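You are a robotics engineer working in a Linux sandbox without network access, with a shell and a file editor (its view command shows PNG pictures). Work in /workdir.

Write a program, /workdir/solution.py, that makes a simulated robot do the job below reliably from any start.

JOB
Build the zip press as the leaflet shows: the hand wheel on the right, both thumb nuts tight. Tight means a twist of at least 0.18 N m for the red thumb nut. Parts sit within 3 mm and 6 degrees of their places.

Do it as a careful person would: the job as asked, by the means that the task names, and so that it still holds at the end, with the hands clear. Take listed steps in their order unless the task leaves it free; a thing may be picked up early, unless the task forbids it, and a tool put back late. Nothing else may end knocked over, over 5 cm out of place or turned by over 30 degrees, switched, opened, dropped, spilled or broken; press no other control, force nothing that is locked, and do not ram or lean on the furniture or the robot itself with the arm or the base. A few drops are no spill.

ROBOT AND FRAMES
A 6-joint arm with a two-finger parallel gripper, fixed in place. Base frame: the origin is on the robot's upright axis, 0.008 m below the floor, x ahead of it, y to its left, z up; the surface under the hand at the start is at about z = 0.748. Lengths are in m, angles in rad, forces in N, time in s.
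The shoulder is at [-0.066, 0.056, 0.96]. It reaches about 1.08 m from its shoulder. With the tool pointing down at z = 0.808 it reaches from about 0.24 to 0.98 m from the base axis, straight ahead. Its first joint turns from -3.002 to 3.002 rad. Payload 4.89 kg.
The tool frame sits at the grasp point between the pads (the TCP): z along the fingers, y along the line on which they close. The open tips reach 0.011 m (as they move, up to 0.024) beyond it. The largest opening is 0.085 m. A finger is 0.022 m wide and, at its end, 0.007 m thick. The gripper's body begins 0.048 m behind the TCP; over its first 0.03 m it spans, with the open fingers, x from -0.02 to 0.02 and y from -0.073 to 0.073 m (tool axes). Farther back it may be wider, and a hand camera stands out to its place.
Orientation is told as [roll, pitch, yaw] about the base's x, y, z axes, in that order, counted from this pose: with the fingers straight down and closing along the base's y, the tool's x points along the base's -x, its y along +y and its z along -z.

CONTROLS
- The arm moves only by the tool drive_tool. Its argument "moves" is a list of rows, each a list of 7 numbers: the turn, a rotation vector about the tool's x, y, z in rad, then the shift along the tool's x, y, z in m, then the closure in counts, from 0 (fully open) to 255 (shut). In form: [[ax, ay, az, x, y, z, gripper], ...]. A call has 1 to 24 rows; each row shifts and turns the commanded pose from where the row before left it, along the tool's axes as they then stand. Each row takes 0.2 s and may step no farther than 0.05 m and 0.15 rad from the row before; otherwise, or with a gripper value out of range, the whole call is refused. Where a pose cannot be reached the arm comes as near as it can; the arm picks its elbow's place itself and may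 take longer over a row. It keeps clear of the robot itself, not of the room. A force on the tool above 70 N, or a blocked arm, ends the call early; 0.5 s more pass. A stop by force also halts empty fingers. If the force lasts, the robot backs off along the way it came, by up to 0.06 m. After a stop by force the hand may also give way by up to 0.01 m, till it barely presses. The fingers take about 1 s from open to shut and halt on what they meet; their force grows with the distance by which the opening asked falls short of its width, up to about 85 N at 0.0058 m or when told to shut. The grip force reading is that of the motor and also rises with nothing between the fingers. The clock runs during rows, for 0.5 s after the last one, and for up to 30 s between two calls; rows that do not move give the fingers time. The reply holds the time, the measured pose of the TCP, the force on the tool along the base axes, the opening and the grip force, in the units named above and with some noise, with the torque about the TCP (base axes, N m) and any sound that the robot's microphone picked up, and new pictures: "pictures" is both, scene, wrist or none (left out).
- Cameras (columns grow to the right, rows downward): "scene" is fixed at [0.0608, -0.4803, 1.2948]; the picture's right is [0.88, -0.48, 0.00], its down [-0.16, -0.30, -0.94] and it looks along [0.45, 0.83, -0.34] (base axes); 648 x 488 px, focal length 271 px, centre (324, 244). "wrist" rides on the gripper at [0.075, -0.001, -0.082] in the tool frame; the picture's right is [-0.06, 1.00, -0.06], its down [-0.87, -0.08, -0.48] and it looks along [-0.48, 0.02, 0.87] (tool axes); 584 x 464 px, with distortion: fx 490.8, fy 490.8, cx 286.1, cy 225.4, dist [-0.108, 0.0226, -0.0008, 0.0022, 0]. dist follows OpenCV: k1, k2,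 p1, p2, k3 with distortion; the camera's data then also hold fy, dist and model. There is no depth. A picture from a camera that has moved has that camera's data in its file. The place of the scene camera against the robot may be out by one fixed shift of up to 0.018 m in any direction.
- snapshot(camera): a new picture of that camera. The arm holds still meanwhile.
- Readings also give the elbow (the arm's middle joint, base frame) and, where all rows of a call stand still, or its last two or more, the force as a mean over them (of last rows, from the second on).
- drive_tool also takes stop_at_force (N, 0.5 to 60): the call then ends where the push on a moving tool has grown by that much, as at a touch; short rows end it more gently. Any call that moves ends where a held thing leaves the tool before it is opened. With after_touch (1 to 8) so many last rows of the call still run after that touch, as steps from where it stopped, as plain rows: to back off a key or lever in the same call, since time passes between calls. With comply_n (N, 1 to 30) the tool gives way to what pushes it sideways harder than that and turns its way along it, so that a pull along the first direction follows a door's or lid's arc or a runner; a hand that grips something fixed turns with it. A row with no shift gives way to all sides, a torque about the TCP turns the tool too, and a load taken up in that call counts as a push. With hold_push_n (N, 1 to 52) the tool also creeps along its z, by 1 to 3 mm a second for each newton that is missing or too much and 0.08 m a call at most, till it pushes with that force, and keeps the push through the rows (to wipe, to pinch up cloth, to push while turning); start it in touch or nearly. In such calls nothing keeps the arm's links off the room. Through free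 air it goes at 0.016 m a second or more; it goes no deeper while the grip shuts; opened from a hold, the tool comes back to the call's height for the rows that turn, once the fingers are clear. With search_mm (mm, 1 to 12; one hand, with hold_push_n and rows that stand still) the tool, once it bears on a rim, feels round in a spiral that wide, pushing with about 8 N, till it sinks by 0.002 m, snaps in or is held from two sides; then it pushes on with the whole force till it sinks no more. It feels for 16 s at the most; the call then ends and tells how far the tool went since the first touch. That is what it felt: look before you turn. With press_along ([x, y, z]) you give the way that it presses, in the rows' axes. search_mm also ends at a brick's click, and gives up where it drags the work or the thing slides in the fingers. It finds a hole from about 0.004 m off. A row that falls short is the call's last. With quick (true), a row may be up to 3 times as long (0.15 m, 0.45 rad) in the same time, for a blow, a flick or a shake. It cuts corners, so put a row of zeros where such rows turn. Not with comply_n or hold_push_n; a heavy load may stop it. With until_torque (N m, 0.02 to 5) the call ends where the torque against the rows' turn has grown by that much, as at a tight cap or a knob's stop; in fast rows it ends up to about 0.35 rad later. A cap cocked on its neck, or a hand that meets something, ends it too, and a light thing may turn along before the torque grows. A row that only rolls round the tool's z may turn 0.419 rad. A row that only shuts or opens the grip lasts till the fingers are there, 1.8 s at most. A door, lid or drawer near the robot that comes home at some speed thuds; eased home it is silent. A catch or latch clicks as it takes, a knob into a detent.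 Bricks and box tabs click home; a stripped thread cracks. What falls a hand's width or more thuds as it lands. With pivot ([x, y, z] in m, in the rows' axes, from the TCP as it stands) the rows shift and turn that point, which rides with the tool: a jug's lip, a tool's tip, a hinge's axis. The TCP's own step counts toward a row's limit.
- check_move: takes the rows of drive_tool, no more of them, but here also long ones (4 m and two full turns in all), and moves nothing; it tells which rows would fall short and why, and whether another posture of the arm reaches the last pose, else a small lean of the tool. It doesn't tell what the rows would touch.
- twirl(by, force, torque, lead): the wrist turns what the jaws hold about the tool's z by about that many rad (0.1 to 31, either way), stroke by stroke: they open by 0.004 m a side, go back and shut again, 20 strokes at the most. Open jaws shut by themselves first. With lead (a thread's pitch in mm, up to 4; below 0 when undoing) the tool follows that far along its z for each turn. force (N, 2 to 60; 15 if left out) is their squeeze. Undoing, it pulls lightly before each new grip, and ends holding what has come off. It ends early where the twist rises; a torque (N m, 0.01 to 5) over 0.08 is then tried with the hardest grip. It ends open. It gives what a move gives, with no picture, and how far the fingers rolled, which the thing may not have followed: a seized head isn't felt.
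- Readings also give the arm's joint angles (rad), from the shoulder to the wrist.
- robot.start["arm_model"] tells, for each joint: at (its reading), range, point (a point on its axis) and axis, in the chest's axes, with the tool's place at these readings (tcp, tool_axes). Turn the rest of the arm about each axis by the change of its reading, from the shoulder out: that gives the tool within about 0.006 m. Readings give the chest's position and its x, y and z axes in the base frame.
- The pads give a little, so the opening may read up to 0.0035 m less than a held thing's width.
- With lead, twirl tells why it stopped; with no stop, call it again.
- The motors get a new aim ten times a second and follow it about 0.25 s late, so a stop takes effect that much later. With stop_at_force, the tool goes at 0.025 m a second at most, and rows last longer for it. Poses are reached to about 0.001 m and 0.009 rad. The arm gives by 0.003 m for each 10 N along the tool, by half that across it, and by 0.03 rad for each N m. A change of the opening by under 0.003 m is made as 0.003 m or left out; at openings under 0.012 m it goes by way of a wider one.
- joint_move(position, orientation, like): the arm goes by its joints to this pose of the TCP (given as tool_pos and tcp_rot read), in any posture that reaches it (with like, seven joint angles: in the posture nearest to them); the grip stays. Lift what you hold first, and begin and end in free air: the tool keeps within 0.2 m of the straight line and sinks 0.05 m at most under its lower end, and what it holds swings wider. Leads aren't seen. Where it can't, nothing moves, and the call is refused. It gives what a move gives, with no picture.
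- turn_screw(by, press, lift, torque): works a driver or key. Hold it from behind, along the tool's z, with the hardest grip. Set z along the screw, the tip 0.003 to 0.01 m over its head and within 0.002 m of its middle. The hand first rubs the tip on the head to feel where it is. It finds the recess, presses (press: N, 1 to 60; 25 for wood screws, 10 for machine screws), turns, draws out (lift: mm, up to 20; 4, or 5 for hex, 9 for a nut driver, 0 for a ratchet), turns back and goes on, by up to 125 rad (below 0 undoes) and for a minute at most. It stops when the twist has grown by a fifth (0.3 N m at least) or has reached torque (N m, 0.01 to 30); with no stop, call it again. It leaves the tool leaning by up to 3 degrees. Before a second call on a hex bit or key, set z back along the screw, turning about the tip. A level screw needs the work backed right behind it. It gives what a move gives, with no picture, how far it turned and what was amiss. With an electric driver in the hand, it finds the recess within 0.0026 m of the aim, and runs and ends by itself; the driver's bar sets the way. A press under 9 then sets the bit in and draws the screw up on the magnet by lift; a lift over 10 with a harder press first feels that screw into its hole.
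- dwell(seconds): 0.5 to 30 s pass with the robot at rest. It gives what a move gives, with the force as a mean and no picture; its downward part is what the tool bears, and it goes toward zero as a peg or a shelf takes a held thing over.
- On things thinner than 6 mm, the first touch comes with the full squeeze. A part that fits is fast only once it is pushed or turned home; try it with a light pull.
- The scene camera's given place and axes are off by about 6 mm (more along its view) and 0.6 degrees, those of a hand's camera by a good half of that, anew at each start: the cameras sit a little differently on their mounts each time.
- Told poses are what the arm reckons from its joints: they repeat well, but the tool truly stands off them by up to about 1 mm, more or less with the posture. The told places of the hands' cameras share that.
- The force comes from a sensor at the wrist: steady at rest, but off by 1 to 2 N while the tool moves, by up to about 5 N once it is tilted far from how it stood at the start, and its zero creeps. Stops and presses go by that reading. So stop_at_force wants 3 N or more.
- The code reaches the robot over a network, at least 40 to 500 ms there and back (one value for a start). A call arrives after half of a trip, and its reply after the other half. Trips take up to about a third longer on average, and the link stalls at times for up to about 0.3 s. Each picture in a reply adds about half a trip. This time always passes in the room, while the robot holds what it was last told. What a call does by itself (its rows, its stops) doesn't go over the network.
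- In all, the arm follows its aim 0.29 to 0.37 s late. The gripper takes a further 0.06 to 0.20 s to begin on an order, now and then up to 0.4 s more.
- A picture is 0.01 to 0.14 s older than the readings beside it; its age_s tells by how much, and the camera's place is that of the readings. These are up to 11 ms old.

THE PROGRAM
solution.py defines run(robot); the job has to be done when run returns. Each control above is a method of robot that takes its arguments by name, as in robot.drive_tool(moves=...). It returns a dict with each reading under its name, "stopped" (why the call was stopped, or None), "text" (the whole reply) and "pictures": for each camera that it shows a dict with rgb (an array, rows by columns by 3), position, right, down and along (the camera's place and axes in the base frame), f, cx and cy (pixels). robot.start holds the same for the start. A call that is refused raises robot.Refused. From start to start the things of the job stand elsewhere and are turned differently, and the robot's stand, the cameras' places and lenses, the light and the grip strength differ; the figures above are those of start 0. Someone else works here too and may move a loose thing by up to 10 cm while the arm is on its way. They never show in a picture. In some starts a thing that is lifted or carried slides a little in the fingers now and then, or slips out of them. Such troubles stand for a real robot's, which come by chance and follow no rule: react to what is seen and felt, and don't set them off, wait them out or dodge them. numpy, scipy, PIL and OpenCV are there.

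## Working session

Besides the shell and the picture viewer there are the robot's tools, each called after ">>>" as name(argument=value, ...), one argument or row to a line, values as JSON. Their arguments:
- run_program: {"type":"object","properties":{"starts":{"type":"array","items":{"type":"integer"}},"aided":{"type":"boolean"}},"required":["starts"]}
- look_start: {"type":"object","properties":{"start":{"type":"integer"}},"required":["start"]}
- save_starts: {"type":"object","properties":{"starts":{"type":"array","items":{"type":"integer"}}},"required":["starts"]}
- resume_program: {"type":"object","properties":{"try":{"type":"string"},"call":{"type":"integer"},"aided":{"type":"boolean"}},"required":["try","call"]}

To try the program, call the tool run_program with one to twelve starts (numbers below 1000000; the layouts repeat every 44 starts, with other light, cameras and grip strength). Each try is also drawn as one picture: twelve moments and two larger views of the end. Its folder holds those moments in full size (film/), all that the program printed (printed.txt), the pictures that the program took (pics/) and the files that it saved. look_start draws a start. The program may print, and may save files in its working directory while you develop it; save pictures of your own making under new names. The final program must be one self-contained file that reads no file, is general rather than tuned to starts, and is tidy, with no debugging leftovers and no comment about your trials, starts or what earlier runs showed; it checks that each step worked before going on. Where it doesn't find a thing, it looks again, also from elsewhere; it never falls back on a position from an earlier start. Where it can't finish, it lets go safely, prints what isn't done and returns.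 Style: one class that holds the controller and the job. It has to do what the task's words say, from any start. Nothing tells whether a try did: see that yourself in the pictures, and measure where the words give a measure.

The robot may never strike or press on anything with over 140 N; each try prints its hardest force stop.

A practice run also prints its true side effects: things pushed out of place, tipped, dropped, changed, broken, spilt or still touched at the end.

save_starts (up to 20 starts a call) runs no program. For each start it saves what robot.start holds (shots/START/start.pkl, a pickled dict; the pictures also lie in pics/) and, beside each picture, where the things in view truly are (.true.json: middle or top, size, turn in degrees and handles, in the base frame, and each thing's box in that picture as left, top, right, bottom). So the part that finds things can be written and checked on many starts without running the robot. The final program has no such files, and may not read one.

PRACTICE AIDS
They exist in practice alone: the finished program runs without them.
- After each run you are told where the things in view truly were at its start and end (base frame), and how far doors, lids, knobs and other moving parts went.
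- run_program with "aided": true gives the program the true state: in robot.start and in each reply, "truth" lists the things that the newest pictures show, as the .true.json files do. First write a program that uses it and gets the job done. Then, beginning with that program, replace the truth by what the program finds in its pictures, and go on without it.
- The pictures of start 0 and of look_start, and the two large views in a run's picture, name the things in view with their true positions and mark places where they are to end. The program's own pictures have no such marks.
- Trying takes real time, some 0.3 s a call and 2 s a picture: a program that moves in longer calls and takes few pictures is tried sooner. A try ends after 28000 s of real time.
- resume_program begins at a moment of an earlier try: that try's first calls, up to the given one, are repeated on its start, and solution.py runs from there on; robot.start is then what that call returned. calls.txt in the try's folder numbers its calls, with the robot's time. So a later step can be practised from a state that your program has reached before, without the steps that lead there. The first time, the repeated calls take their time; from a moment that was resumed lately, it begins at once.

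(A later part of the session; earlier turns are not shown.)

```bash
cd /workdir && cat src/h_job.py; cat dev/tail.py dev/x_drop.py dev/build.sh
```

```text
    # ------------------------------------------------------------ planning

    def grasps(self, part):
        """Yields the ways to take a part where it lies, the plainest first."""
        kind, options = part.kind, []
        for turn, pinch in product(range(kind.turns), kind.pinches):
            place = part.place @ turned(Z * 2 * np.pi * turn / kind.turns)
            slope = abs(place[2, :3] @ pinch.axis)
            if slope < (0.2 if kind.turns > 2 else 0.6):
                options += [(pinch.cost + 6 * slope + abs(tilt) / 12 + abs(lean) / 4 + (pinch.depths[0] - depth) / 0.005
                             + 0.7 * (play < 0.01), place, pinch, side, tilt, lean, depth, play)
                            for side, tilt, lean, depth, play in product(
                                SIDES, (0, 10, -10, 20, -20, 28, -28, 35, -35, 45, -45, 55, -55),
                                {0, kind.lean, -kind.lean}, pinch.depths, (0.012, 0.006))]
        for cost, place, pinch, side, tilt, lean, depth, play in sorted(options, key=lambda option: option[0]):
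            width, across = pinch.width * self.scale, side * place[:3, :3] @ pinch.axis
            along = rot(across * tilt * DEG) @ unit(across * across[2] - Z)
            pads = pose(apply(place, pinch.middle * self.scale), np.c_[np.cross(across, along), across, along])
            back = pose(Z * (depth * self.scale - tip_reach(width)))
            yield Record(cost=cost, tool=pads @ turned(X * lean * DEG) @ back, hold=inv(pads @ back) @ place,
                         width=width, opening=min(width + play, FULL_OPENING))

    def room_to_take(self, part, grasp):
        """The least clearance while the hand comes to a part and shuts; below 0 also if it couldn't be lifted."""
        way = [grasp.tool @ pose(-Z * back) for back in np.linspace(0, APPROACH, 4)]
        room = 1
        for tool, width in [(tool, grasp.opening) for tool in way] + [(grasp.tool, grasp.width)]:
            room = min(room, self.room(tool, width, part))
            if room < MM:
                return room
        lifts = [self.lifted(grasp.tool, rise) for rise in (LIFT / 2, LIFT, 2 * LIFT)]
        fouls = (room_between(fingers_at(grasp.width + 3 * MM), tool, part.shape, part.place, MM) < 0 for tool in way)
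        caught = (self.room_for(part.shape, tool @ grasp.hold, MM, part) < -MM
                  or self.room(tool, grasp.width, part) < MM for tool in lifts)
        return -1 if any(fouls) or any(caught) else room

    def can_put(self, part, hold, width, target, leeway=0):
        """Whether the hand, holding a part so, can bring it to a target and let go of it there."""
        tool = target.place @ inv(hold)
        if angle_between(tool[:3, 2], -Z) > target.tilt + leeway:
            return False
        leaving = [(tool @ pose(-Z * back), width + 8 * MM) for back in (0, APPROACH / 2, APPROACH)]
        coming = [(pose(shift) @ tool, width) for shift in (*target.way, (0, 0, 0))]
        return all(self.room(there, min(opening, FULL_OPENING), part) > 0.5 * MM for there, opening in leaving + coming)

    def plan(self, part, targets):
        """The best grasp that takes a part to one of the targets, or None. Targets are in order of preference."""
        best = None
        for grasp in self.grasps(part):
            if best and grasp.cost + targets[0].cost >= best.cost:
                break
            along = grasp.hold[2, :3]
            usable = [target for target in targets if -target.place[2, :3] @ along > np.cos(target.tilt)]
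            joints = joints_for(self.arm, grasp.tool) if usable else None
            if joints is None:
                continue
            grasp.cost += 0.15 * abs(joints[5]) + 2 * self.distrust(grasp.tool, grasp.tool @ pose(-Z * APPROACH))
            if best and grasp.cost + usable[0].cost >= best.cost:
                continue
            room = self.room_to_take(part, grasp)
            if room < MM:
                continue
            grasp.target = next((t for t in usable if self.can_put(part, grasp.hold, grasp.width, t)), None)
            if grasp.target:
                tool = grasp.target.place @ inv(grasp.hold)
                grasp.cost += (grasp.target.cost + max(0, 6 - room / MM) ** 2 / 8 + self.distrust(tool)
                               + 0.15 * abs(joints_for(self.arm, tool)[5]))
                if best is None or grasp.cost < best.cost:
                    best = grasp
        return best

    def parking(self, part, ups=None):
        """Targets on free spots of the table within easy reach: upright if that can be, else nearer to it."""
        spots = [apply(self.frame, (x, y, 0)) for x in np.arange(-0.35, 0.36, 0.035)
                 for y in np.arange(-0.27, 0.15, 0.035)]
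        spots = np.array([spot for spot in spots if 0.42 < norm((spot - self.arm.base)[:2]) < 0.8])
        others = np.vstack([apply(thing.place, thing.shape.points[::5])[:, :2]
                            for thing in self.around(self.frame[:3, 3], 1, part)])
        free = norm(spots[:, None, :2] - others).min(1) - norm(np.ptp(part.shape.points, axis=0)) / 2
        costs = 30 * np.maximum(0.08 - free, 0) + 2 * norm(spots - self.frame[:3, 3])
        targets = []
        for _ in range(3):
            k = costs.argmin()
            for up, angle in product(ups or part.kind.ups, np.arange(8) * np.pi / 4):
                place = turned(Z * angle) @ standing(part.shape, up)
                place = pose(spots[k] - centre(part.shape, place) * [1, 1, 0]) @ place
                if free[k] > 0.02:
                    targets.append(Record(place=place, way=[Z * LIFT], tilt=STEEPEST_TILT, force=5, final=False,
                                          threaded=False, cost=costs[k] + 10 * angle_between(place[:3, 2], Z)))
            costs[norm(spots - spots[k]) < 0.1] = np.inf
        return sorted(targets, key=lambda target: target.cost)

    # ------------------------------------------------------------ handling

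    def measure_hold(self):
        """Measures how the held part sits between the fingers."""
        part, view = self.held, self.look()
        view.clear, fingers = view.inside, [(fingers_at(self.width), view.tool)]
        spread, results = [0.003, 0.0005, 0.003, 0.01, 0.1, 0.01], []
        for x, z, turn in ((0, 0, 0), (0, 4, 0), (4, 0, 0), (-4, 0, 0), (0, 8, 0), (0, 2, 10), (0, 2, -10)):
            guess = view.tool @ pose((x * MM, 0, z * MM), rot(Y * turn * DEG)) @ self.hold
            results.append(fit([view], part.shape, guess, spread, (14, 9, 6, 4, 2), fingers, view.tool[:3, :3]))
        place, match = max(results, key=lambda result: result[1])
        if match < 0.35 or not -4 * MM < self.width - self.held_width < 3 * MM:
            raise RuntimeError(f'the {part.kind.label} sits badly in the fingers')
        self.hold = inv(view.tool) @ place

    def grip(self, part, grasp):
        """Brings the hand to a part, with a last look on the way, and shuts it."""
        self.closure = closure_for(grasp.opening)
        self.travel(grasp.tool @ pose(-Z * APPROACH))
        view, points = self.look(), inner_points(part.shape.solids, part.place)
        if in_view(view, points, self.screens(points[0], part)).mean() > 0.4:
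            seen = self.match(part, [view], [part.place], (0.002, 0.002, 0, 0, 0, 0.02 * (part.kind.turns < 3)))
            if seen.match < 0.3:
                raise RuntimeError(f'the {part.kind.label} is no longer where it was')
            grasp.tool, part.place = seen.place @ inv(part.place) @ grasp.tool, seen.place
        self.move([grasp.tool], 0.005, stop_at_force=6)
        self.set_jaws(0)
        self.held, self.hold, self.held_width, part.place = part, grasp.hold, grasp.width, None
        try:
            self.check_load()
            self.measure_hold()
        except RuntimeError:
            self.bad_poses.append(grasp.tool)
            self.let_go(part, grasp.opening)
            raise

    def let_go(self, part, opening):
        """Opens the fingers a little and draws them back from a part."""
        part.place = part.last = self.tool @ self.hold
        self.held = None
        self.set_jaws(min(opening, FULL_OPENING))
        self.move([self.aim @ pose(-Z * APPROACH)], 0.012)

    def lower(self, part, target):
        """Brings the held part along a target's way till it bears on its seat, feeling for it if it sticks."""
        self.travel(pose(target.way[0]) @ target.place @ inv(self.hold))
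        for x, y in ((0, 0), (0, 0), (1, 1), (-1, -1), (1, -1), (-1, 1)):
            self.measure_hold()
            off_axis = target.threaded and abs(self.hold[0, 3]) > 1.5 * MM
            if off_axis or not self.can_put(part, self.hold, self.held_width, target, target.tilt / 10):
                raise RuntimeError(f'the {part.kind.label} has shifted too far in the fingers')
            tool = pose(self.frame[:3, :3] @ (x * MM, y * MM, 0)) @ target.place @ inv(self.hold)
            way = [pose(shift) @ tool for shift in target.way]
            self.move(way[:1], 0.01)
            if self.drive(way[1:] or way, 0.005, stop_at_force=target.force):
                self.drive([pose(-Z * 4 * MM) @ tool], 0.003 if target.force > 8 else 0.0015,
                           stop_at_force=target.force)
                if (self.tool @ self.hold)[2, 3] - target.place[2, 3] < (THREAD if target.threaded else 1.5 * MM):
                    return
            self.move([there for there in way[::-1] if there[2, 3] > self.aim[2, 3] + MM] or way[:1], 0.01)
        self.bad_poses.append(target.place @ inv(self.hold))
        raise RuntimeError(f"the {part.kind.label} doesn't go down into its place")

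    def screw_on(self, nut, target):
        """Turns the held nut down its stud till it is tight, and then tries it once more."""
        rolled, stops, grip = 0, 0, self.hold[2, 3]
        height = (self.tool @ self.hold)[2, 3] - target.place[2, 3]
        self.held, nut.place, nut.last = None, target.place, target.place
        for _ in range(8):
            self.take_readings(self.robot.twirl(by=31, force=15, torque=TIGHTENING_TORQUE, lead=PITCH / MM))
            self.reset_aim()
            self.closure = closure_for(self.width)
            rolled += abs(self.reply.get('fingers rolled', 0))
            left = height - PITCH * rolled / (2 * np.pi)
            stops = stops + 1 if 'rose to the torque' in self.reply['text'] else 0
            if stops == 2 or left < -5 * PITCH:
                break
            upright = rot(Z * heading(-self.tool[:3, 0])) @ DOWN
            self.move([pose(target.place[:3, 3] + Z * (grip + max(left - PITCH, 0)), upright)], 0.002, stop_at_force=8)
        self.move([pose(Z * APPROACH) @ self.aim], 0.012)
        if stops < 2:
            raise RuntimeError("the thumb nut doesn't come tight")

    def carry(self, part, target):
        """Lifts the held part and puts it down at a target."""
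        self.move([self.lifted(self.aim, LIFT)], 0.005, stop_at_force=20)
        self.lower(part, target)
        if target.threaded:
            self.screw_on(part, target)
        else:
            self.let_go(part, self.held_width + 8 * MM)
            part.place = part.last = target.place

    def sits(self, part, target):
        """Looks whether a part is in its place on the press, from more sides if one picture leaves a doubt."""
        points = inner_points(part.shape.solids, target.place)
        view = self.look_at(points, 0.22, 65, heading(-self.tool[:3, 0]), self.screens(points[0], part))
        seen = self.match(part, [view] if view else [], [target.place], (0.0005, 0.0005, 0.003, 0, 0, 0))
        if seen.match > LIKELY and overhang(part.shape, seen.place, target.place) < 1.5 * MM:
            return True
        return self.examine(part, target.place) and overhang(part.shape, part.place, target.place) < 2 * MM

    def recover(self):
        """Gets the hand empty and clear after something went wrong."""
        lifted = self.drive([self.raised(self.aim, 0.13)], 0.005, stop_at_force=20)
        if self.held and lifted:
            self.set_aside(self.held)
        elif self.held:
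            self.let_go(self.held, self.width + 8 * MM)

    def set_aside(self, part):
        """Puts the held part down on a free spot, by feel."""
        for target in self.parking(part) + self.parking(part, [-self.hold[2, :3]]):
            tool = target.place @ inv(self.hold)
            if self.can_put(part, self.hold, self.width, target) and (route := self.route(pose(Z * 0.06) @ tool)):
                self.move(route, CARRYING_PACE)
                self.drive([pose(-Z * 0.01) @ tool], 0.003, stop_at_force=target.force)
                self.let_go(part, self.width + 0.012)
                return
        raise RuntimeError(f'there is no free spot for the {part.kind.label}')

    # ------------------------------------------------------------ the job

    def leaflet_steps(self):
        """The parts' places in the leaflet's order, each with the way that leads into it and the push it may take."""
        def step(name, where, place, way, force):
            return Record(name=name, label=f'{where} {KINDS[name].label}'.strip(), tilt=KINDS[name].tilt, force=force,
                          place=self.frame @ pose(np.array(place) * MM * self.scale), final=True, cost=0,
                          threaded=name == 'nut', way=[self.frame[:3, :3] @ (0, y, z) * MM * self.scale for y, z in way])

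        job, sides = [], (('left', -1), ('right', 1))
        for level, foot, roller in (('lower', PLATE_TOP, 'silver'), ('upper', PLATE_TOP + BLOCK_HEIGHT, 'orange')):
            rise = POST_TOP - foot
            job += [step('block', f'{level} {word}', (POST_X * side, 0, foot), [(0, rise + 22), (0, rise + 3)], 12)
                    for word, side in sides]
            job.append(step(roller, '', (0, 0, foot + AXLE_IN_BLOCK), [(0, rise + 18), (0, 15)], 12))
        seat = POST_TOP - BRIDGE_UNDER
        job.append(step('bridge', '', (0, 0, seat), [(0, 40), (0, 18)], 12))
        job += [step('nut', word, (POST_X * side, -POST_Y * side, seat + BRIDGE_TOP), [(0, 25), (0, 10)], 6)
                for word, side in sides]
        return job + [step('shelf', '', (0, PIN_Y, PLATE_TOP), [(-20, 35), (-20, 23.5), (0, 23.5)], 6)]

    def next_move(self, target, preferred=None):
        """The part to move next on the way to a step, and the grasp for it."""
        loose = [thing for thing in self.things if thing.loose and thing.name in PARTS]
        parts = [part for part in loose if part.name == target.name]
        if all(part.place is None for part in parts):
            self.locate(parts[0])
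        parts = sorted((part for part in parts if part.place is not None),
                       key=lambda part: (part is not preferred, gap(part.place, self.frame)[0]))
        loose = [other for other in loose if other.place is not None]
        in_the_way = [other for other in loose if other.name != target.name and any(
            room_between(parts[0].shape, pose(shift) @ target.place, other.shape, other.place, 0.01) < 3 * MM
            for shift in (*target.way, (0, 0, 0)))]
        options = [] if in_the_way else [(part, [target]) for part in parts]
        parts = in_the_way or parts
        options += [(part, None) for part in parts]
        options += [(other, None) for other in sorted(loose, key=lambda other: gap(other.place, parts[0].place)[0])
                    if gap(other.place, parts[0].place)[0] < 0.15]
        for part, targets in options:
            targets = targets or self.parking(part)
            if targets and (grasp := self.plan(part, targets)):
                return part, grasp
        self.locate(parts[0])
        raise RuntimeError(f"the {parts[0].kind.label} can't be taken where it lies")

    def advance(self, target):
        """Makes one move toward a step; tells whether the step is then done."""
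        for thing in self.things:
            if thing.place is None and thing.last is not None:
                self.seek(thing)
        meant, grasp = self.next_move(target)
        self.locate(meant, heading(-grasp.tool[:3, 0]))
        part, grasp = self.next_move(target, meant)
        if part is not meant:
            return False
        x, y, z = apply(inv(target.place), part.place[:3, 3])
        self.grip(part, grasp)
        if grasp.target.threaded and np.hypot(x, y) < 2 * MM and abs(z) < THREAD:
            self.screw_on(part, target)
        else:
            self.carry(part, grasp.target)
        if grasp.target.final:
            if not self.sits(part, target):
                raise RuntimeError(f"the {part.kind.label} isn't seen in its place")
            part.loose = False
        return grasp.target.final

    def persist(self, label, action, tries):
        """Repeats an action till it reports success, getting clear after each mishap."""
        troubled = False
        for _ in range(tries):
            try:
                if troubled:
                    self.recover()
                troubled = False
                if action():
                    return True
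            except (RuntimeError, self.robot.Refused) as trouble:
                print(f'{label}: {trouble}')
                troubled = True
        return False

    def withdraw(self):
        self.recover()
        self.closure = 0
        return self.drive([self.raised(self.aim, 0.25)], 0.03)

    def build(self):
        if not self.persist('survey', self.survey, 3):
            print('Not done: the work could not be surveyed, so no part is fitted.')
            return
        job = self.leaflet_steps()
        while job and self.persist(job[0].label, lambda: self.advance(job[0]), 16):
            job.pop(0)
        self.persist('withdrawing', self.withdraw, 3)
        print('Not done: ' + ', '.join(step.label for step in job) if job else 'The zip press is built.')


def run(robot):
    ZipPressBuilder(robot).build()


# ======== development logging ========
import pickle, time, traceback
np.set_printoptions(precision=1, suppress=True, linewidth=200)
_LOG = open('log.txt', 'w', buffering=1)
_STD = ('t','tool_pos','tcp_rot','contact_force','ft_torque','gripper_width','gripper_force','joint angles','elbow','chest position','chest axes',"joints allow a turn about the tool's z of",'mean force')
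class _Robot:
    def __init__(s, robot): s.r = robot; s.start = robot.start; s.Refused = robot.Refused; s.n = 0; s.pic = 0; s.t = 0; s.b = None; s.notes = []
    def __getattr__(s, name):
        def call(**k):
            r = getattr(s.r, name)(**k); s.n += 1
            if name == 'snapshot': s.pic += 1; s.truth = r.get('truth'); s.truth = s.truth['things'] if isinstance(s.truth, dict) else s.truth; return r
            if 'tool_pos' not in r: return r
            s.t = r['t']; F = s.b.frame if s.b.frame is not None else np.eye(4)
            extra = [l.split(': the force on the tool changed')[0][:160] for l in r['text'].split('\n') if l.split(':')[0] not in _STD]
            o = {a: b for a, b in k.items() if a != 'moves'}
            if extra or o or len(k.get('moves', [])) == 1:
                s.log(f"   {name[:5]}{len(k.get('moves', []))} {list(o.values())} {apply(inv(F), r['tool_pos'])*1e3} F{F[:3,:3].T@r['contact_force']} w{r['gripper_width']*1e3:.1f} {extra or ''}")
            return r
        return call
    def log(s, t): _LOG.write(f'[{s.n} p{s.pic} {s.t:.0f}s] {t}\n')
def _rel(b, P):
    Q = inv(b.frame) @ P
    return f'{Q[:3,3]*1e3} yaw{heading(Q[:3,0])/DEG:.0f} tip{angle_between(Q[:3,2], Z)/DEG:.0f}'
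class _Dev(ZipPressBuilder):
    kept = []
    def look(s):
        v = super().look(); s.kept.append(dict(pic=s.robot.pic, width=s.width, hold=s.hold, held=s.held and s.held.name, things=[(t.name, t.place, t.loose) for t in s.things])); return v
    def survey(s):
        r = super().survey(); s.states[s.robot.n] = ('survey', pickle.dumps({k: v for k, v in vars(s).items() if k not in ('robot', 'states')})); s.robot.log(f'survey scale {s.scale:.4f} frame {s.frame[:3,3]*1e3} yaw {heading(s.frame[:3,0])/DEG:.1f} mount {s.mount_error[:3,3]*1e3} missing {[t.name for t in s.things if t.place is None]}'); return r
    def match(s, thing, views, g, *a):
        r = super().match(thing, views, g, *a)
        if r.match > .3 or len(g) == 1: s.robot.log(f'  match {thing.name} {r.match:.2f} v{len(views)} g{len(g)} {_rel(s, r.place)}' + (f' moved {s.frame[:3,:3].T@(r.place-g[0])[:3,3]*1e3}' if len(g) == 1 else ''))
        return r
    exams = []
    def examine(s, part, hint):
        p = s.robot.pic; last = part.last; s.robot.log(f'EXAMINE {part.name} {_rel(s, hint)}'); r = super().examine(part, hint)
        s.exams.append(dict(index=[i for i, t in enumerate(s.things) if t is part][0], hint=hint, last=last, pics=list(range(p + 1, s.robot.pic + 1)), result=part.place if r else None))
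        s.robot.log(f"EXAMINED {part.name} {_rel(s, part.place) if r else 'no'}"); return r
    def seek(s, part):
        s.robot.log(f'SEEK {part.name}'); return super().seek(part)
    def measure_hold(s, *a):
        w = s.held_width; G = s.hold; global fit; f0 = fit; ms = []
        def f(*a, **k): r = f0(*a, **k); ms.append(r[1]); return r
        fit = f
        try: return super().measure_hold(*a)
        finally: fit = f0; s.robot.log(f'  hold {max(ms or [0]):.2f} w{(s.width-w)*1e3:.1f} at {s.hold[:3,3]*1e3} d{(s.hold-G)[:3,3]*1e3} {rotvec(s.hold[:3,:3]@G[:3,:3].T)/DEG}')
    def grip(s, part, g):
        s.robot.log(f"PICK {part.name} {_rel(s, part.place)} tilt{angle_between(g.tool[:3,2],-Z)/DEG:.0f} w{g.width*1e3:.0f}/{g.opening*1e3:.0f} cost{g.cost:.1f} -> {'final' if g.target.final else 'PARK'} {_rel(s, g.target.place)}")
        if not g.target.final: s.robot.notes.append('park ' + part.name)
        return super().grip(part, g)
    def lower(s, part, t):
        r = super().lower(part, t); s.robot.log(f'  lowered {(inv(t.place)@s.tool@s.hold)[:3,3]*1e3}'); return r
    def advance(s, t):
        s.robot.log('STEP ' + t.label); s.states[s.robot.n] = (t.label, pickle.dumps({k: v for k, v in vars(s).items() if k not in ('robot', 'states')}))
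        try: return super().advance(t)
        except RuntimeError as e: s.robot.log(f'TROUBLE {e}'); raise
def run(robot):
    r = _Robot(robot); r.b = b = _Dev(r); b.states = {}; t = time.process_time()
    try: b.build()
    finally:
        print([len(r.notes)], 'parks, cpu', round(time.process_time() - t))
        if b.frame is not None: print('frame', (b.frame[:3,3]*1e3), round(heading(b.frame[:3,0])/DEG, 1), round(b.scale, 3))
        pickle.dump(dict(states=b.states, kept=b.kept, exams=b.exams), open('log.pkl', 'wb'))
import builtins
def print(*a):
    t = ' '.join(map(str, a))
    if t.startswith(('Not done', 'The zip', '[')): builtins.print(t[:200])
    _LOG.write('PRINT ' + t + '\n')


# ======== experiment: forced drops during the job ========
_travel = _Dev.travel
_done = []
def _dropping(s, goal):
    part = s.held; rng = np.random.default_rng(int(abs(goal[0, 3]) * 1e7))
    if not part or any(part is d for d in _done): return _travel(s, goal)
    _done.append(part)
    if rng.random() > dict(block=.4, nut=.7).get(part.name, 1): return _travel(s, goal)
    pts = []; here = s.aim
    for r in s.route(goal): pts += steps(here, r, CARRYING_PACE); here = r
    k = int(rng.integers(len(pts) // 3, len(pts) - 1)); pts = pts[:k + 2]
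    if len(pts) > 20: s.move(pts[:-20], CARRYING_PACE); pts = pts[-20:]; k = 18
    rows = []; here = s.aim
    for i, there in enumerate(pts):
        st, here = inv(here) @ there, there; rows.append([*map(float, rotvec(st[:3, :3])), *map(float, st[:3, 3]), 255 if i < k else closure_for(min(s.held_width + .02, .085))])
    s.take_readings(s.robot.drive_tool(moves=rows)); s.reply['text'] += 'left the tool'
    s.robot.log(f'DROP {part.name} at {_rel(s, s.tool @ s.hold)} height {s.height_of(s.tool)*1e3:.0f}'); s.check_load()
_Dev.travel = _dropping
#!/bin/sh
# dev/build.sh [final]
cd /workdir
if [ "$1" = final ]; then cat src/*.py > solution.py; else cat src/*.py dev/tail.py $@ > solution.py; fi
python3 -m py_compile solution.py && wc -l solution.py
```

```bash
cd /workdir && cat src/c_vision.py src/d_detect.py src/e_arm.py; cat dev/lib.py dev/pp.py dev/ed.py
```

```text
# ---------------------------------------------------------------- cameras

def told_camera(picture):
    left, _, right = np.linalg.svd(np.c_[picture['right'], picture['down'], picture['along']])
    return pose(picture['position'], left @ right)


def make_view(picture):
    """A picture made ready for measuring. In hsv, its commonest colour, the table's, is a grey of brightness 1."""
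    image = cv2.GaussianBlur(np.asarray(picture['rgb'], np.float32), (0, 0), 0.7)
    inside = np.pad(np.ones(np.subtract(image.shape[:2], 10), np.uint8), 5)
    lens = np.array([[picture['f'], 0, picture['cx']], [0, picture.get('fy', picture['f']), picture['cy']], [0, 0, 1]])
    colours = image[:image.shape[0] * 2 // 3:4, ::4].reshape(-1, 3)
    pale = colours.min(1) / (colours.max(1) + 1)
    grey = np.median(colours[pale >= min(0.62, np.quantile(pale, 0.8))], axis=0) + 1
    return Record(image=image, hsv=cv2.cvtColor(image / grey, cv2.COLOR_RGB2HSV), lens=lens,
                  dist=np.array(picture.get('dist', np.zeros(5)), float), told=told_camera(picture),
                  camera=told_camera(picture), inside=inside, clear=inside,
                  grain=max(0.5, float(np.median(norm(np.diff(image[::4], axis=1))))))


def project(view, points):
    """Pixels of points that are given in the camera's frame."""
    depth = np.maximum(points[..., 2], 1e-3)
    x, y = points[..., 0] / depth, points[..., 1] / depth
    k1, k2, p1, p2, k3 = view.dist
    r2 = np.minimum(x * x + y * y, 1.5)
    radial = 1 + r2 * (k1 + r2 * (k2 + r2 * k3))
    a, b = np.clip(x, -1.2, 1.2), np.clip(y, -1.2, 1.2)
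    u = x * radial + 2 * p1 * a * b + p2 * (r2 + 2 * a * a)
    v = y * radial + 2 * p2 * a * b + p1 * (r2 + 2 * b * b)
    return np.stack([view.lens[0, 0] * u + view.lens[0, 2], view.lens[1, 1] * v + view.lens[1, 2]], -1)


def pixels(view, points):
    return project(view, apply(inv(view.camera), points))


def sight(view, spots):
    """Lines of sight (base axes) through pixels."""
    plain = cv2.undistortPoints(np.asarray(spots, float).reshape(-1, 1, 2), view.lens, view.dist).reshape(-1, 2)
    return unit(np.c_[plain, np.ones(len(plain))] @ view.camera[:3, :3].T)


def at_height(view, spots, height):
    ways, eye = sight(view, spots), view.camera[:3, 3]
    return eye + ways * ((height - eye[2]) / np.minimum(ways[:, 2:], -1e-3))


def sample(image, spots, mode=cv2.INTER_LINEAR):
    spots = np.asarray(spots, np.float32)
    grid = spots.reshape(spots.shape[0], -1, 2)
    return cv2.remap(image, grid, None, mode).reshape(spots.shape[:-1] + image.shape[2:])


def shadowed(shape, points, eye):
    """Which points the shape hides from the eye (all in the shape's frame)."""
    ways = eye - points
    starts = points + unit(ways) * 0.3 * MM
    hidden = np.zeros(len(points), bool)
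    for planes in shape.planes:
        height = starts @ planes[:, :3].T + planes[:, 3] + 0.02 * MM
        slope = ways @ planes[:, :3].T
        slope[np.abs(slope) < 1e-12] = 1e-12
        cross = -height / slope
        hidden |= np.where(slope < 0, cross, 0).max(1).clip(0) < np.where(slope > 0, cross, 1).min(1).clip(max=1)
    return hidden


def in_sight(eye, points, others):
    """Which points none of the others, (shape, pose) pairs, hides from the eye."""
    free = np.ones(len(points), bool)
    for shape, place in others:
        free[free] = ~shadowed(shape, apply(inv(place), points[free]), apply(inv(place), eye))
    return free


def in_view(view, points, others=()):
    free = in_sight(view.camera[:3, 3], points, others)
    if free.any():
        free &= sample(view.clear, pixels(view, points), cv2.INTER_NEAREST) > 0
    return free


def outline(view, solids, place):
    """The pixels that solids cover."""
    mask = np.zeros(view.clear.shape, np.uint8)
    to_camera = inv(view.camera) @ place
    for solid in solids:
        spots = project(view, apply(to_camera, solid)).clip(-4000, 4000)
        cv2.fillConvexPoly(mask, cv2.convexHull(np.round(spots * 16).astype(np.int32)), 1, shift=4)
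    return mask


# ---------------------------------------------------------------- fitting a shape's edges to pictures

def edges_facing(shape, eye):
    """Indices of the edge points that an eye sees, and for all points whether they lie on the silhouette."""
    ways = eye - shape.points
    front1, front2 = (ways * shape.n1).sum(1) > 0, (ways * shape.n2).sum(1) > 0
    index = np.flatnonzero((front1 != front2) | (front1 & shape.sharp))
    return index[~shadowed(shape, shape.points[index], eye)], front1 != front2


def visible_edges(view, shape, place, others=()):
    index, rim = edges_facing(shape, apply(inv(place), view.camera[:3, 3]))
    index = index[in_view(view, apply(place, shape.points[index]), others)]
    return index, rim[index]


def edge_offsets(view, spots, normals, reach):
    """For each spot, the offset along its normal of the likeliest edge in the picture, and that edge's contrast."""
    steps = np.arange(-reach - 1.5, reach + 1.6, 0.5)
    line = spots[:, None] + steps[None, :, None] * normals[:, None]
    aside = (normals[:, ::-1] * [1, -1])[:, None]
    colour = sum(sample(view.image, line + k * aside) for k in (-1.2, 0, 1.2)) / 3
    slope = norm(colour[:, 2:] - colour[:, :-2])
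    before, here, after = slope[:, :-2], slope[:, 1:-1], slope[:, 2:]
    steps = steps[2:-2]
    merit = np.sqrt(here) * ((here >= before) & (here > after)) * np.exp(-(steps / reach) ** 2)
    best = (np.arange(len(spots)), merit.argmax(1))
    bend = np.minimum(before[best] - 2 * here[best] + after[best], -1e-9)
    offset = steps[best[1]] + np.clip(0.25 * (before[best] - after[best]) / bend, -0.25, 0.25)
    return offset, here[best] * (merit[best] > 0) / view.grain


def edge_terms(view, shape, place, seen, reach):
    """Residuals (px), weights and their derivatives by the shape's pose and scale and by the camera's pose."""
    index, rim = seen
    to_camera = inv(view.camera) @ place
    own = shape.points[index]
    points = apply(to_camera, own)
    spots = project(view, points)
    slopes = np.stack([project(view, points + 1e-6 * axis) - spots for axis in (X, Y, Z)], -1) * 1e6
    tangents = np.einsum('nij,nj->ni', slopes, shape.along[index] @ to_camera[:3, :3].T)
    normals = unit(tangents[:, ::-1] * [1, -1])
    offset, contrast = edge_offsets(view, spots, normals, reach)
    pull = np.einsum('ni,nij->nj', normals, slopes)
    own_pull = pull @ to_camera[:3, :3]
    length = np.minimum(norm(tangents) / norm(pull), 1) * np.where(rim, 1, 0.5)
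    found = np.clip((contrast - 2) / 4, 0, 1)
    return Record(offset=offset, length=length, found=found, spots=spots, normals=normals,
                  weight=length * found / (1 + (offset / (0.35 * reach)) ** 2) ** 2,
                  by_pose=np.c_[own_pull, np.cross(own, own_pull), (own_pull * own).sum(1)],
                  by_camera=-np.c_[pull, np.cross(points, pull)])


def agreement(terms):
    """The share of a shape's visible edges that the pictures show where they should be."""
    total = sum(t.length.sum() for t in terms)
    return sum((t.length * t.found * np.exp(-t.offset ** 2)).sum() for t in terms) / max(total, 10)


def evidence(terms):
    """Like agreement, but it favours the pose that accounts for more of what the pictures show."""
    return (agreement(terms) - 0.4) * sum(t.length.sum() for t in terms)


def nudge(step):
    return pose(step[:3], rot(step[3:6]))


def measure(views, shape, place, reach, others=()):
    seen = [(view, visible_edges(view, shape, place, others)) for view in views]
    return [edge_terms(view, shape, place, edges, reach) for view, edges in seen if len(edges[0]) > 3]


def fit(views, shape, place, spread, reaches, others=(), axes=np.eye(3)):
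    """Moves a shape till its edges lie on those in the views; gives its pose and how well they agree.

    spread tells how far it may be off along and about the given axes; reaches, how far to look (px) in each round.
    """
    total, stiffness = np.zeros(6), np.diag(1 / np.maximum(spread, 1e-7) ** 2)
    for reach in reaches:
        seen = [(view, visible_edges(view, shape, place, others)) for view in views]
        for _ in range(2):
            basis = np.kron(np.eye(2), place[:3, :3].T @ axes)
            normal, side = stiffness.copy(), -stiffness @ total
            for view, edges in seen:
                if len(edges[0]) > 3:
                    terms = edge_terms(view, shape, place, edges, reach)
                    slopes = terms.by_pose[:, :6] @ basis
                    normal += slopes.T @ (slopes * terms.weight[:, None])
                    side += slopes.T @ (terms.weight * terms.offset)
            step = np.linalg.solve(normal, side)
            total, place = total + step, place @ nudge(basis @ step)
    return place, agreement(measure(views, shape, place, 2, others))


# ---------------------------------------------------------------- finding things: outline and colour, seen from above

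def coloured(view, colour):
    """The pixels within ranges of hue (degrees), saturation and brightness."""
    (h0, h1), (s0, s1), (v0, v1) = colour
    h, s, v = view.hsv.transpose(2, 0, 1)
    return (((h - h0) % 360 <= h1 - h0) & (s >= s0) & (s <= s1) & (v >= v0) & (v <= v1)).astype(np.uint8)


def level_grid(place, xs, ys, cell):
    """Points, a cell apart, on a level rectangle in the axes of a pose."""
    x, y = np.meshgrid(np.arange(*xs, cell), np.arange(*ys, cell))
    return Record(points=apply(place, np.dstack([x, y, 0 * x])), axes=place[:3, :3], cell=cell)


def from_above(views, points, colour):
    """What the views show, on average, at a grid's points: the edges' direction (two layers) and a colour."""
    total, count = np.zeros((3, *points.shape[:2]), np.float32), np.zeros(points.shape[:2], np.float32)
    for view in views:
        spots = pixels(view, points)
        valid = cv2.erode(sample(view.clear, spots, cv2.INTER_NEAREST), np.ones((3, 3), np.uint8))
        image = np.log(sample(view.image, spots) + 20)
        gx, gy = cv2.Sobel(image, -1, 1, 0), cv2.Sobel(image, -1, 0, 1)
        strength = (gx * gx + gy * gy).sum(-1) + 0.1
        total += valid * np.array([(gx * gx - gy * gy).sum(-1) / strength, 2 * (gx * gy).sum(-1) / strength,
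                                   sample(coloured(view, colour), spots, cv2.INTER_NEAREST)])
        count += valid
    return total / np.maximum(count, 1)


def top_outline(shape, stance):
    """The height at which a shape shows the most level edges from above, and the indices of their points."""
    index = edges_facing(shape, apply(inv(stance), 100 * Z))[0]
    index = index[np.abs(shape.along[index] @ stance[2, :3]) < 0.5]
    heights = apply(stance, shape.points[index])[:, 2]
    together = np.abs(heights - heights[:, None]) < 6 * MM
    chosen = together[np.argmax(together.sum(1) - heights)]
    return heights[chosen].mean(), index[chosen]


def stencil(shape, tinted, index, place, cell):
    """The layers that from_above would give for a shape alone, each scaled to a sum of one."""
    half = int(norm(apply(place, np.vstack([shape.points[index], *tinted]))[:, :2]).max() / cell) + 3
    layers = np.zeros((3, 2 * half + 1, 2 * half + 1), np.float32)
    columns, rows = np.round(apply(place, shape.points[index])[:, :2] / cell + half).astype(int).T
    across = 2 * heading(place[:3, :3] @ shape.along[index].T) + np.pi
    np.add.at(layers[0], (rows, columns), np.cos(across) / len(index))
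    np.add.at(layers[1], (rows, columns), np.sin(across) / len(index))
    for solid in tinted:
        corners = np.round(apply(place, solid)[:, :2] / cell + half).astype(np.int32)
        cv2.fillConvexPoly(layers[2], cv2.convexHull(corners), 1)
    layers[2] /= layers[2].sum()
    return layers


def headings(kind, shape, stance):
    """The turns about the upright that are worth telling apart."""
    step = min(6 * MM / norm(shape.points - shape.points.mean(0)).max(), 15 * DEG)
    span = kind.span / (kind.turns if abs(stance[2, 2]) > 0.99 else 1)
    count = max(1, round(span / step))
    return (np.arange(count) - count // 2) * span / count


def candidates(views, kind, shape, stances, grid):
    """Yields, from the likeliest spot of a grid on, the poses in which a shape might lie at that spot."""
    maps, poses, groups = [], [], []
    for stance in stances:
        height, index = top_outline(shape, stance)
        layers = [cv2.GaussianBlur(layer, (0, 0), 1.5 * MM / grid.cell)
                  for layer in from_above(views, grid.points + Z * height, kind.colour)]
        middle, first = apply(stance, shape.points[index]).mean(0) * [1, 1, 0], len(poses)
        for angle in headings(kind, shape, stance):
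            poses.append(turned(Z * angle) @ pose(-middle) @ stance)
            patterns = stencil(shape, shape.solids[kind.tinted], index, poses[-1], grid.cell)
            a, b, colour = (cv2.filter2D(layer, -1, pattern, borderType=cv2.BORDER_CONSTANT)
                            for layer, pattern in zip(layers, patterns))
            maps.append(((a + b + 0.1) * colour).ravel())
        groups += np.array_split(np.arange(first, len(poses)), min(4, len(poses) - first))
    maps, points = np.array(maps), grid.points.reshape(-1, 3)
    best = maps.max(0)
    while best.max() > 0.18:
        away = norm(points - points[best.argmax()])
        near = np.flatnonzero(away < 8 * MM)
        merit = maps[:, near].max(1)
        chosen = sorted((group[merit[group].argmax()] for group in groups), key=lambda k: -merit[k])
        yield [pose(points[near[maps[k, near].argmax()]], grid.axes) @ poses[k] for k in chosen]
        best[away < 20 * MM] = 0


def inner_points(solids, place):
    """A few points well inside each solid."""
    return apply(place, np.vstack([0.7 * solid[::len(solid) // 16 * 2 + 1] + 0.3 * solid.mean(0)
                                   for solid in solids]))


def best_views(views, points, others, count):
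    """The views that show points best."""
    merits = np.array([in_view(view, points, others).mean() ** 2 / norm(view.camera[:3, 3] - points[0])
                       for view in views])
    return [views[k] for k in np.argsort(-merits)[:count] if merits[k] > 0]


def colour_share(views, colour, points, others):
    """The share of points that the views show in a colour."""
    hits = [sample(coloured(view, colour), pixels(view, points), cv2.INTER_NEAREST)[in_view(view, points, others)]
            for view in views]
    return sum(map(np.sum, hits)) / max(sum(map(len, hits)), 1)


def coloured_areas(views, grid, colour, narrowest):
    """The grid points of each connected area of a colour, without what is narrower than so many metres."""
    mask = (from_above(views, grid.points, colour)[2] > 0.7).astype(np.uint8)
    size = round(narrowest / grid.cell / 2) * 2 + 1
    count, labels = cv2.connectedComponents(cv2.morphologyEx(mask, cv2.MORPH_OPEN, np.ones((size, size), np.uint8)))
    return [grid.points[labels == k] for k in range(1, count)]


# ---------------------------------------------------------------- the arm's kinematics (elbow up, wrist down)

def read_arm(start):
    """Link lengths and joint ranges from the robot's own model."""
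    model = start['arm_model']
    points, axes = np.array(model['point']), np.array(model['axis'])
    across = np.eye(3) - np.outer(axes[1], axes[1])
    return Record(base=start['chest position'] + points[0], upper=norm(across @ (points[3] - points[1])),
                  fore=norm(across @ (points[4] - points[3])), offset=(points[6] - points[0]) @ axes[1],
                  wrist=abs((points[6] - points[5]) @ axes[5]), hand=(model['tcp'] - points[5]) @ axes[6],
                  limits=np.delete(model['range'], 2, axis=0))


def arm_at(arm, joints):
    """The tool's pose at these joint angles, and points along the forearm and the wrist."""
    q1, q2, q3, q4, q5, q6 = joints
    out, wrist = flat(q1), rot(Z * q1) @ rot(Y * (q2 + q3 - q4))
    axes = wrist @ rot(X * (np.pi / 2 - q5)) @ DOWN @ rot(Z * q6)
    elbow = arm.base + arm.upper * (out * np.sin(q2) + Z * np.cos(q2))
    first = elbow + arm.fore * (out * np.sin(q2 + q3) + Z * np.cos(q2 + q3))
    second = first + arm.offset * wrist[:, 1]
    return (pose(second + arm.wrist * wrist[:, 0] + arm.hand * axes[:, 2], axes),
            np.vstack([np.linspace(elbow, first, 9), np.linspace(first, second, 4)]))


def joints_for(arm, tool, spare=1.0):
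    """The joint angles for a tool pose, or None unless it is reached with some room to spare."""
    centre = tool[:3, 3] - arm.hand * tool[:3, 2] - arm.base
    if norm(centre[:2]) < 0.2 + 0.08 * spare:
        return None
    q1 = heading(centre) - np.arcsin(arm.offset / norm(centre[:2]))
    out, aside = flat(q1), flat(q1 + np.pi / 2)
    link = unit(np.cross(tool[:3, 2], aside))
    far, high = (centre - arm.wrist * link) @ out, (centre - arm.wrist * link)[2]
    span = np.hypot(far, high)
    if not 0.17 + 0.05 * spare < span < arm.upper + arm.fore - 0.005 * spare:
        return None
    q3 = np.arccos((span ** 2 - arm.upper ** 2 - arm.fore ** 2) / (2 * arm.upper * arm.fore))
    q2 = np.arctan2(far, high) - np.arctan2(arm.fore * np.sin(q3), arm.upper + arm.fore * np.cos(q3))
    joints = np.array([q1, q2, q3, q2 + q3 + np.arctan2(link[2], link @ out), np.arccos(tool[:3, 2] @ aside),
                       np.arctan2(link @ tool[:3, 1], -link @ tool[:3, 0])])
    inside = np.all((joints > arm.limits[:, 0] + 0.1 * spare) & (joints < arm.limits[:, 1] - 0.1 * spare))
    return joints if inside and np.sin(joints[4]) > 0.4 * spare else None
import os
os.environ['OPENBLAS_NUM_THREADS']='1'
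import pickle,glob,sys,os
sys.path.insert(0,'/workdir/dev')
from mont import mont
_src=''.join(open(f).read() for f in sorted(glob.glob('/workdir/src/*.py'))); open('/tmp/all.py','w').write(_src); exec(compile(_src,'/tmp/all.py','exec')); cv2.setNumThreads(1)
np.set_printoptions(precision=3,suppress=True,linewidth=200)
def mkview(p):
    u,_,v=np.linalg.svd(np.array([p['right'],p['down'],p['along']]).T)
    cam=pose(p['position'],u@v)
    im=cv2.GaussianBlur(p['rgb'].astype(np.float32),(0,0),0.7)
    clear=np.zeros(im.shape[:2],np.uint8); clear[5:-5,5:-5]=1
    if 'dist' in p: clear[298:,:178]=0; clear[305:,495:]=0
    g=np.median(norm(im[:,1:]-im[:,:-1]))
    return Record(rgb=p['rgb'],image=im,told=cam,camera=cam.copy(),dist=np.array(p.get('dist',np.zeros(5)),float),clear=clear,fingers=(),grain=max(g,0.5),
       lens=np.array([[p['f'],0,p['cx']],[0,p.get('fy',p['f']),p['cy']],[0,0,1.]]))
def draw(view,shape,place,z=2,crop=True,others=(),im=None):
    if im is None:
        im=cv2.resize(view.rgb,None,fx=z,fy=z,interpolation=cv2.INTER_CUBIC); im=(255*(im/255.)**0.7).astype(np.uint8)
    seen=visible_edges(view,shape,place,others)
    if len(seen[0])==0: return im
    t=edge_terms(view,shape,place,seen,2)
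    for s,o,f in zip(t.spots,t.offset,t.found):
        c=(255,255,0) if f>0.5 and abs(o)<0.6 else (255,0,0) if f>.5 else (255,0,255)
        cv2.circle(im,tuple(np.round(((s+.5)*z-.5)*16).astype(int)),14,c,-1,cv2.LINE_AA,4)
    if crop:
        a=np.maximum((t.spots.min(0)-12)*z,0).astype(int); b=((t.spots.max(0)+12)*z).astype(int)
        im=im[a[1]:b[1],a[0]:b[0]]
    return im
_mk=mkview
def mkview(p):
    v=_mk(p); v.hsv=cv2.cvtColor((v.image/np.median(v.image[v.clear>0],0)).astype(np.float32),cv2.COLOR_RGB2HSV); return v
import json
from lay import things
LEAF={0:(0.664,0.733,0.877,-37),5:(0.995,-0.144,0.875,-92),34:(0.709,0.832,0.859,-42),8:(0.732,0.7,0.875,-40),1:(0.804,0.662,0.858,-56),2:(0.793,0.581,0.868,-45),9:(0.92,0.563,0.871,-34),12:(0.714,0.697,0.871,-51),14:(0.989,0.59,0.876,-51),15:(0.716,0.745,0.869,-35),17:(0.953,-0.232,0.88,-89),19:(0.851,0.697,0.882,-44),20:(0.944,0.483,0.877,-47),27:(0.766,0.786,0.871,-37),36:(0.885,0.739,0.873,-52)}
SURV={int(d.split('start')[1]):d for d in sorted(glob.glob('/workdir/runs/01[12]_start*'))}
def pictures(d):
    out=[]
    for f in sorted(glob.glob(d+'/pics/*_wrist.png'),key=lambda f:int(os.path.basename(f).split('_')[0]))[1:]:
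        p=json.load(open(f[:-3]+'json')); p['rgb']=cv2.imread(f)[:,:,::-1].copy(); out.append(p)
    return out
def start_of(s): return pickle.load(open(f'/workdir/shots/{s}/start.pkl','rb'))
def offline(s):
    b=ZipPressBuilder(Record(start=start_of(s))); V=[]
    for p in pictures(SURV[s]):
        b.robot.snapshot=lambda camera:{'pictures':{'wrist':p}}
        v=b.look(); v.rgb=p['rgb']; V.append(v)
    return b,V
def replay(d):
    """builder with the state at the first STEP of a run + function giving view pN with the things as they were then"""
    L=pickle.load(open(d+'/log.pkl','rb')); b=ZipPressBuilder(Record(start=start_of(int(d.split('start')[1])%44)))
    vars(b).update(pickle.loads(L['states'][min(L['states'])][1])); b.robot=Record()
    b.shapes={n:scaled(make_shape(k.solids,k.step),b.scale if n in ('frame','rest',*PARTS) else 1) for n,k in KINDS.items()}
    for t in b.things: t.shape=t.shape if t.name in('carton','leaflet') else b.shapes[t.name]
    for t in b.things: t.kind=KINDS.get(t.name)
    fs=sorted(glob.glob(d+'/pics/*.png'),key=lambda f:int(os.path.basename(f).split('_')[0])); fs=[f for f in fs if not os.path.basename(f).startswith('000')]
    def view(n):
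        k=[k for k in L['kept'] if k['pic']==n][0]; f=fs[n-1]
        p=json.load(open(f[:-3]+'json')); p['rgb']=cv2.imread(f)[:,:,::-1].copy()
        b.robot.snapshot=lambda camera:{'pictures':{'wrist':p}}; b.width=k['width']
        for t,(nm,pl,lo) in zip(b.things,k['things']): t.place=pl; t.loose=lo
        v=b.look(); v.rgb=p['rgb']; v.kept=k; return v
    return b,view
def rel(b,P):
    Q=inv(b.frame)@P
    return f'{(Q[:3,3]*1e3).round(1)} yaw{heading(Q[:3,0])/DEG:.0f} tip{angle_between(Q[:3,2], Z)/DEG:.0f}'
# pp.py RUN cols scale crop(x0,y0,x1,y1|-) p1 p2 ...   (pN as in log.txt)
import sys,glob,cv2,os,numpy as np
sys.path.insert(0,'dev')
from mont import mont
d=sys.argv[1]; cols=int(sys.argv[2]); sc=float(sys.argv[3]); crop=sys.argv[4]
fs=sorted(glob.glob(d+'/pics/*.png'),key=lambda f:int(os.path.basename(f).split('_')[0])); fs=[f for f in fs if not os.path.basename(f).startswith('000')]
ims=[]
for i in map(int,sys.argv[5:]):
    if i>len(fs): continue
    im=cv2.imread(fs[i-1])[:,:,::-1].copy()
    if crop!='-':
        x0,y0,x1,y1=map(int,crop.split(',')); im=im[y0:y1,x0:x1]
    im=cv2.resize(im,None,fx=sc,fy=sc,interpolation=cv2.INTER_AREA if sc<1 else cv2.INTER_CUBIC); im=(255*(im/255.)**0.75).astype(np.uint8)
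    cv2.putText(im,f'p{i}',(5,20),0,0.6,(255,255,0),2); ims.append(im)
mont(ims,cols,'dev/m.png')
def sub(f,a,b):
    f='/workdir/src/'+[n for n in sorted(__import__('os').listdir('/workdir/src')) if n.startswith(f)][0] if '/' not in f else f
    s=open(f).read(); assert s.count(a)==1,(f,a,s.count(a)); open(f,'w').write(s.replace(a,b))
def between(f,a,b,new):
    f='/workdir/src/'+[n for n in sorted(__import__('os').listdir('/workdir/src')) if n.startswith(f)][0]
    s=open(f).read(); i=s.index(a); j=s.index(b,i) if b else len(s); open(f,'w').write(s[:i]+new+s[j:])
```

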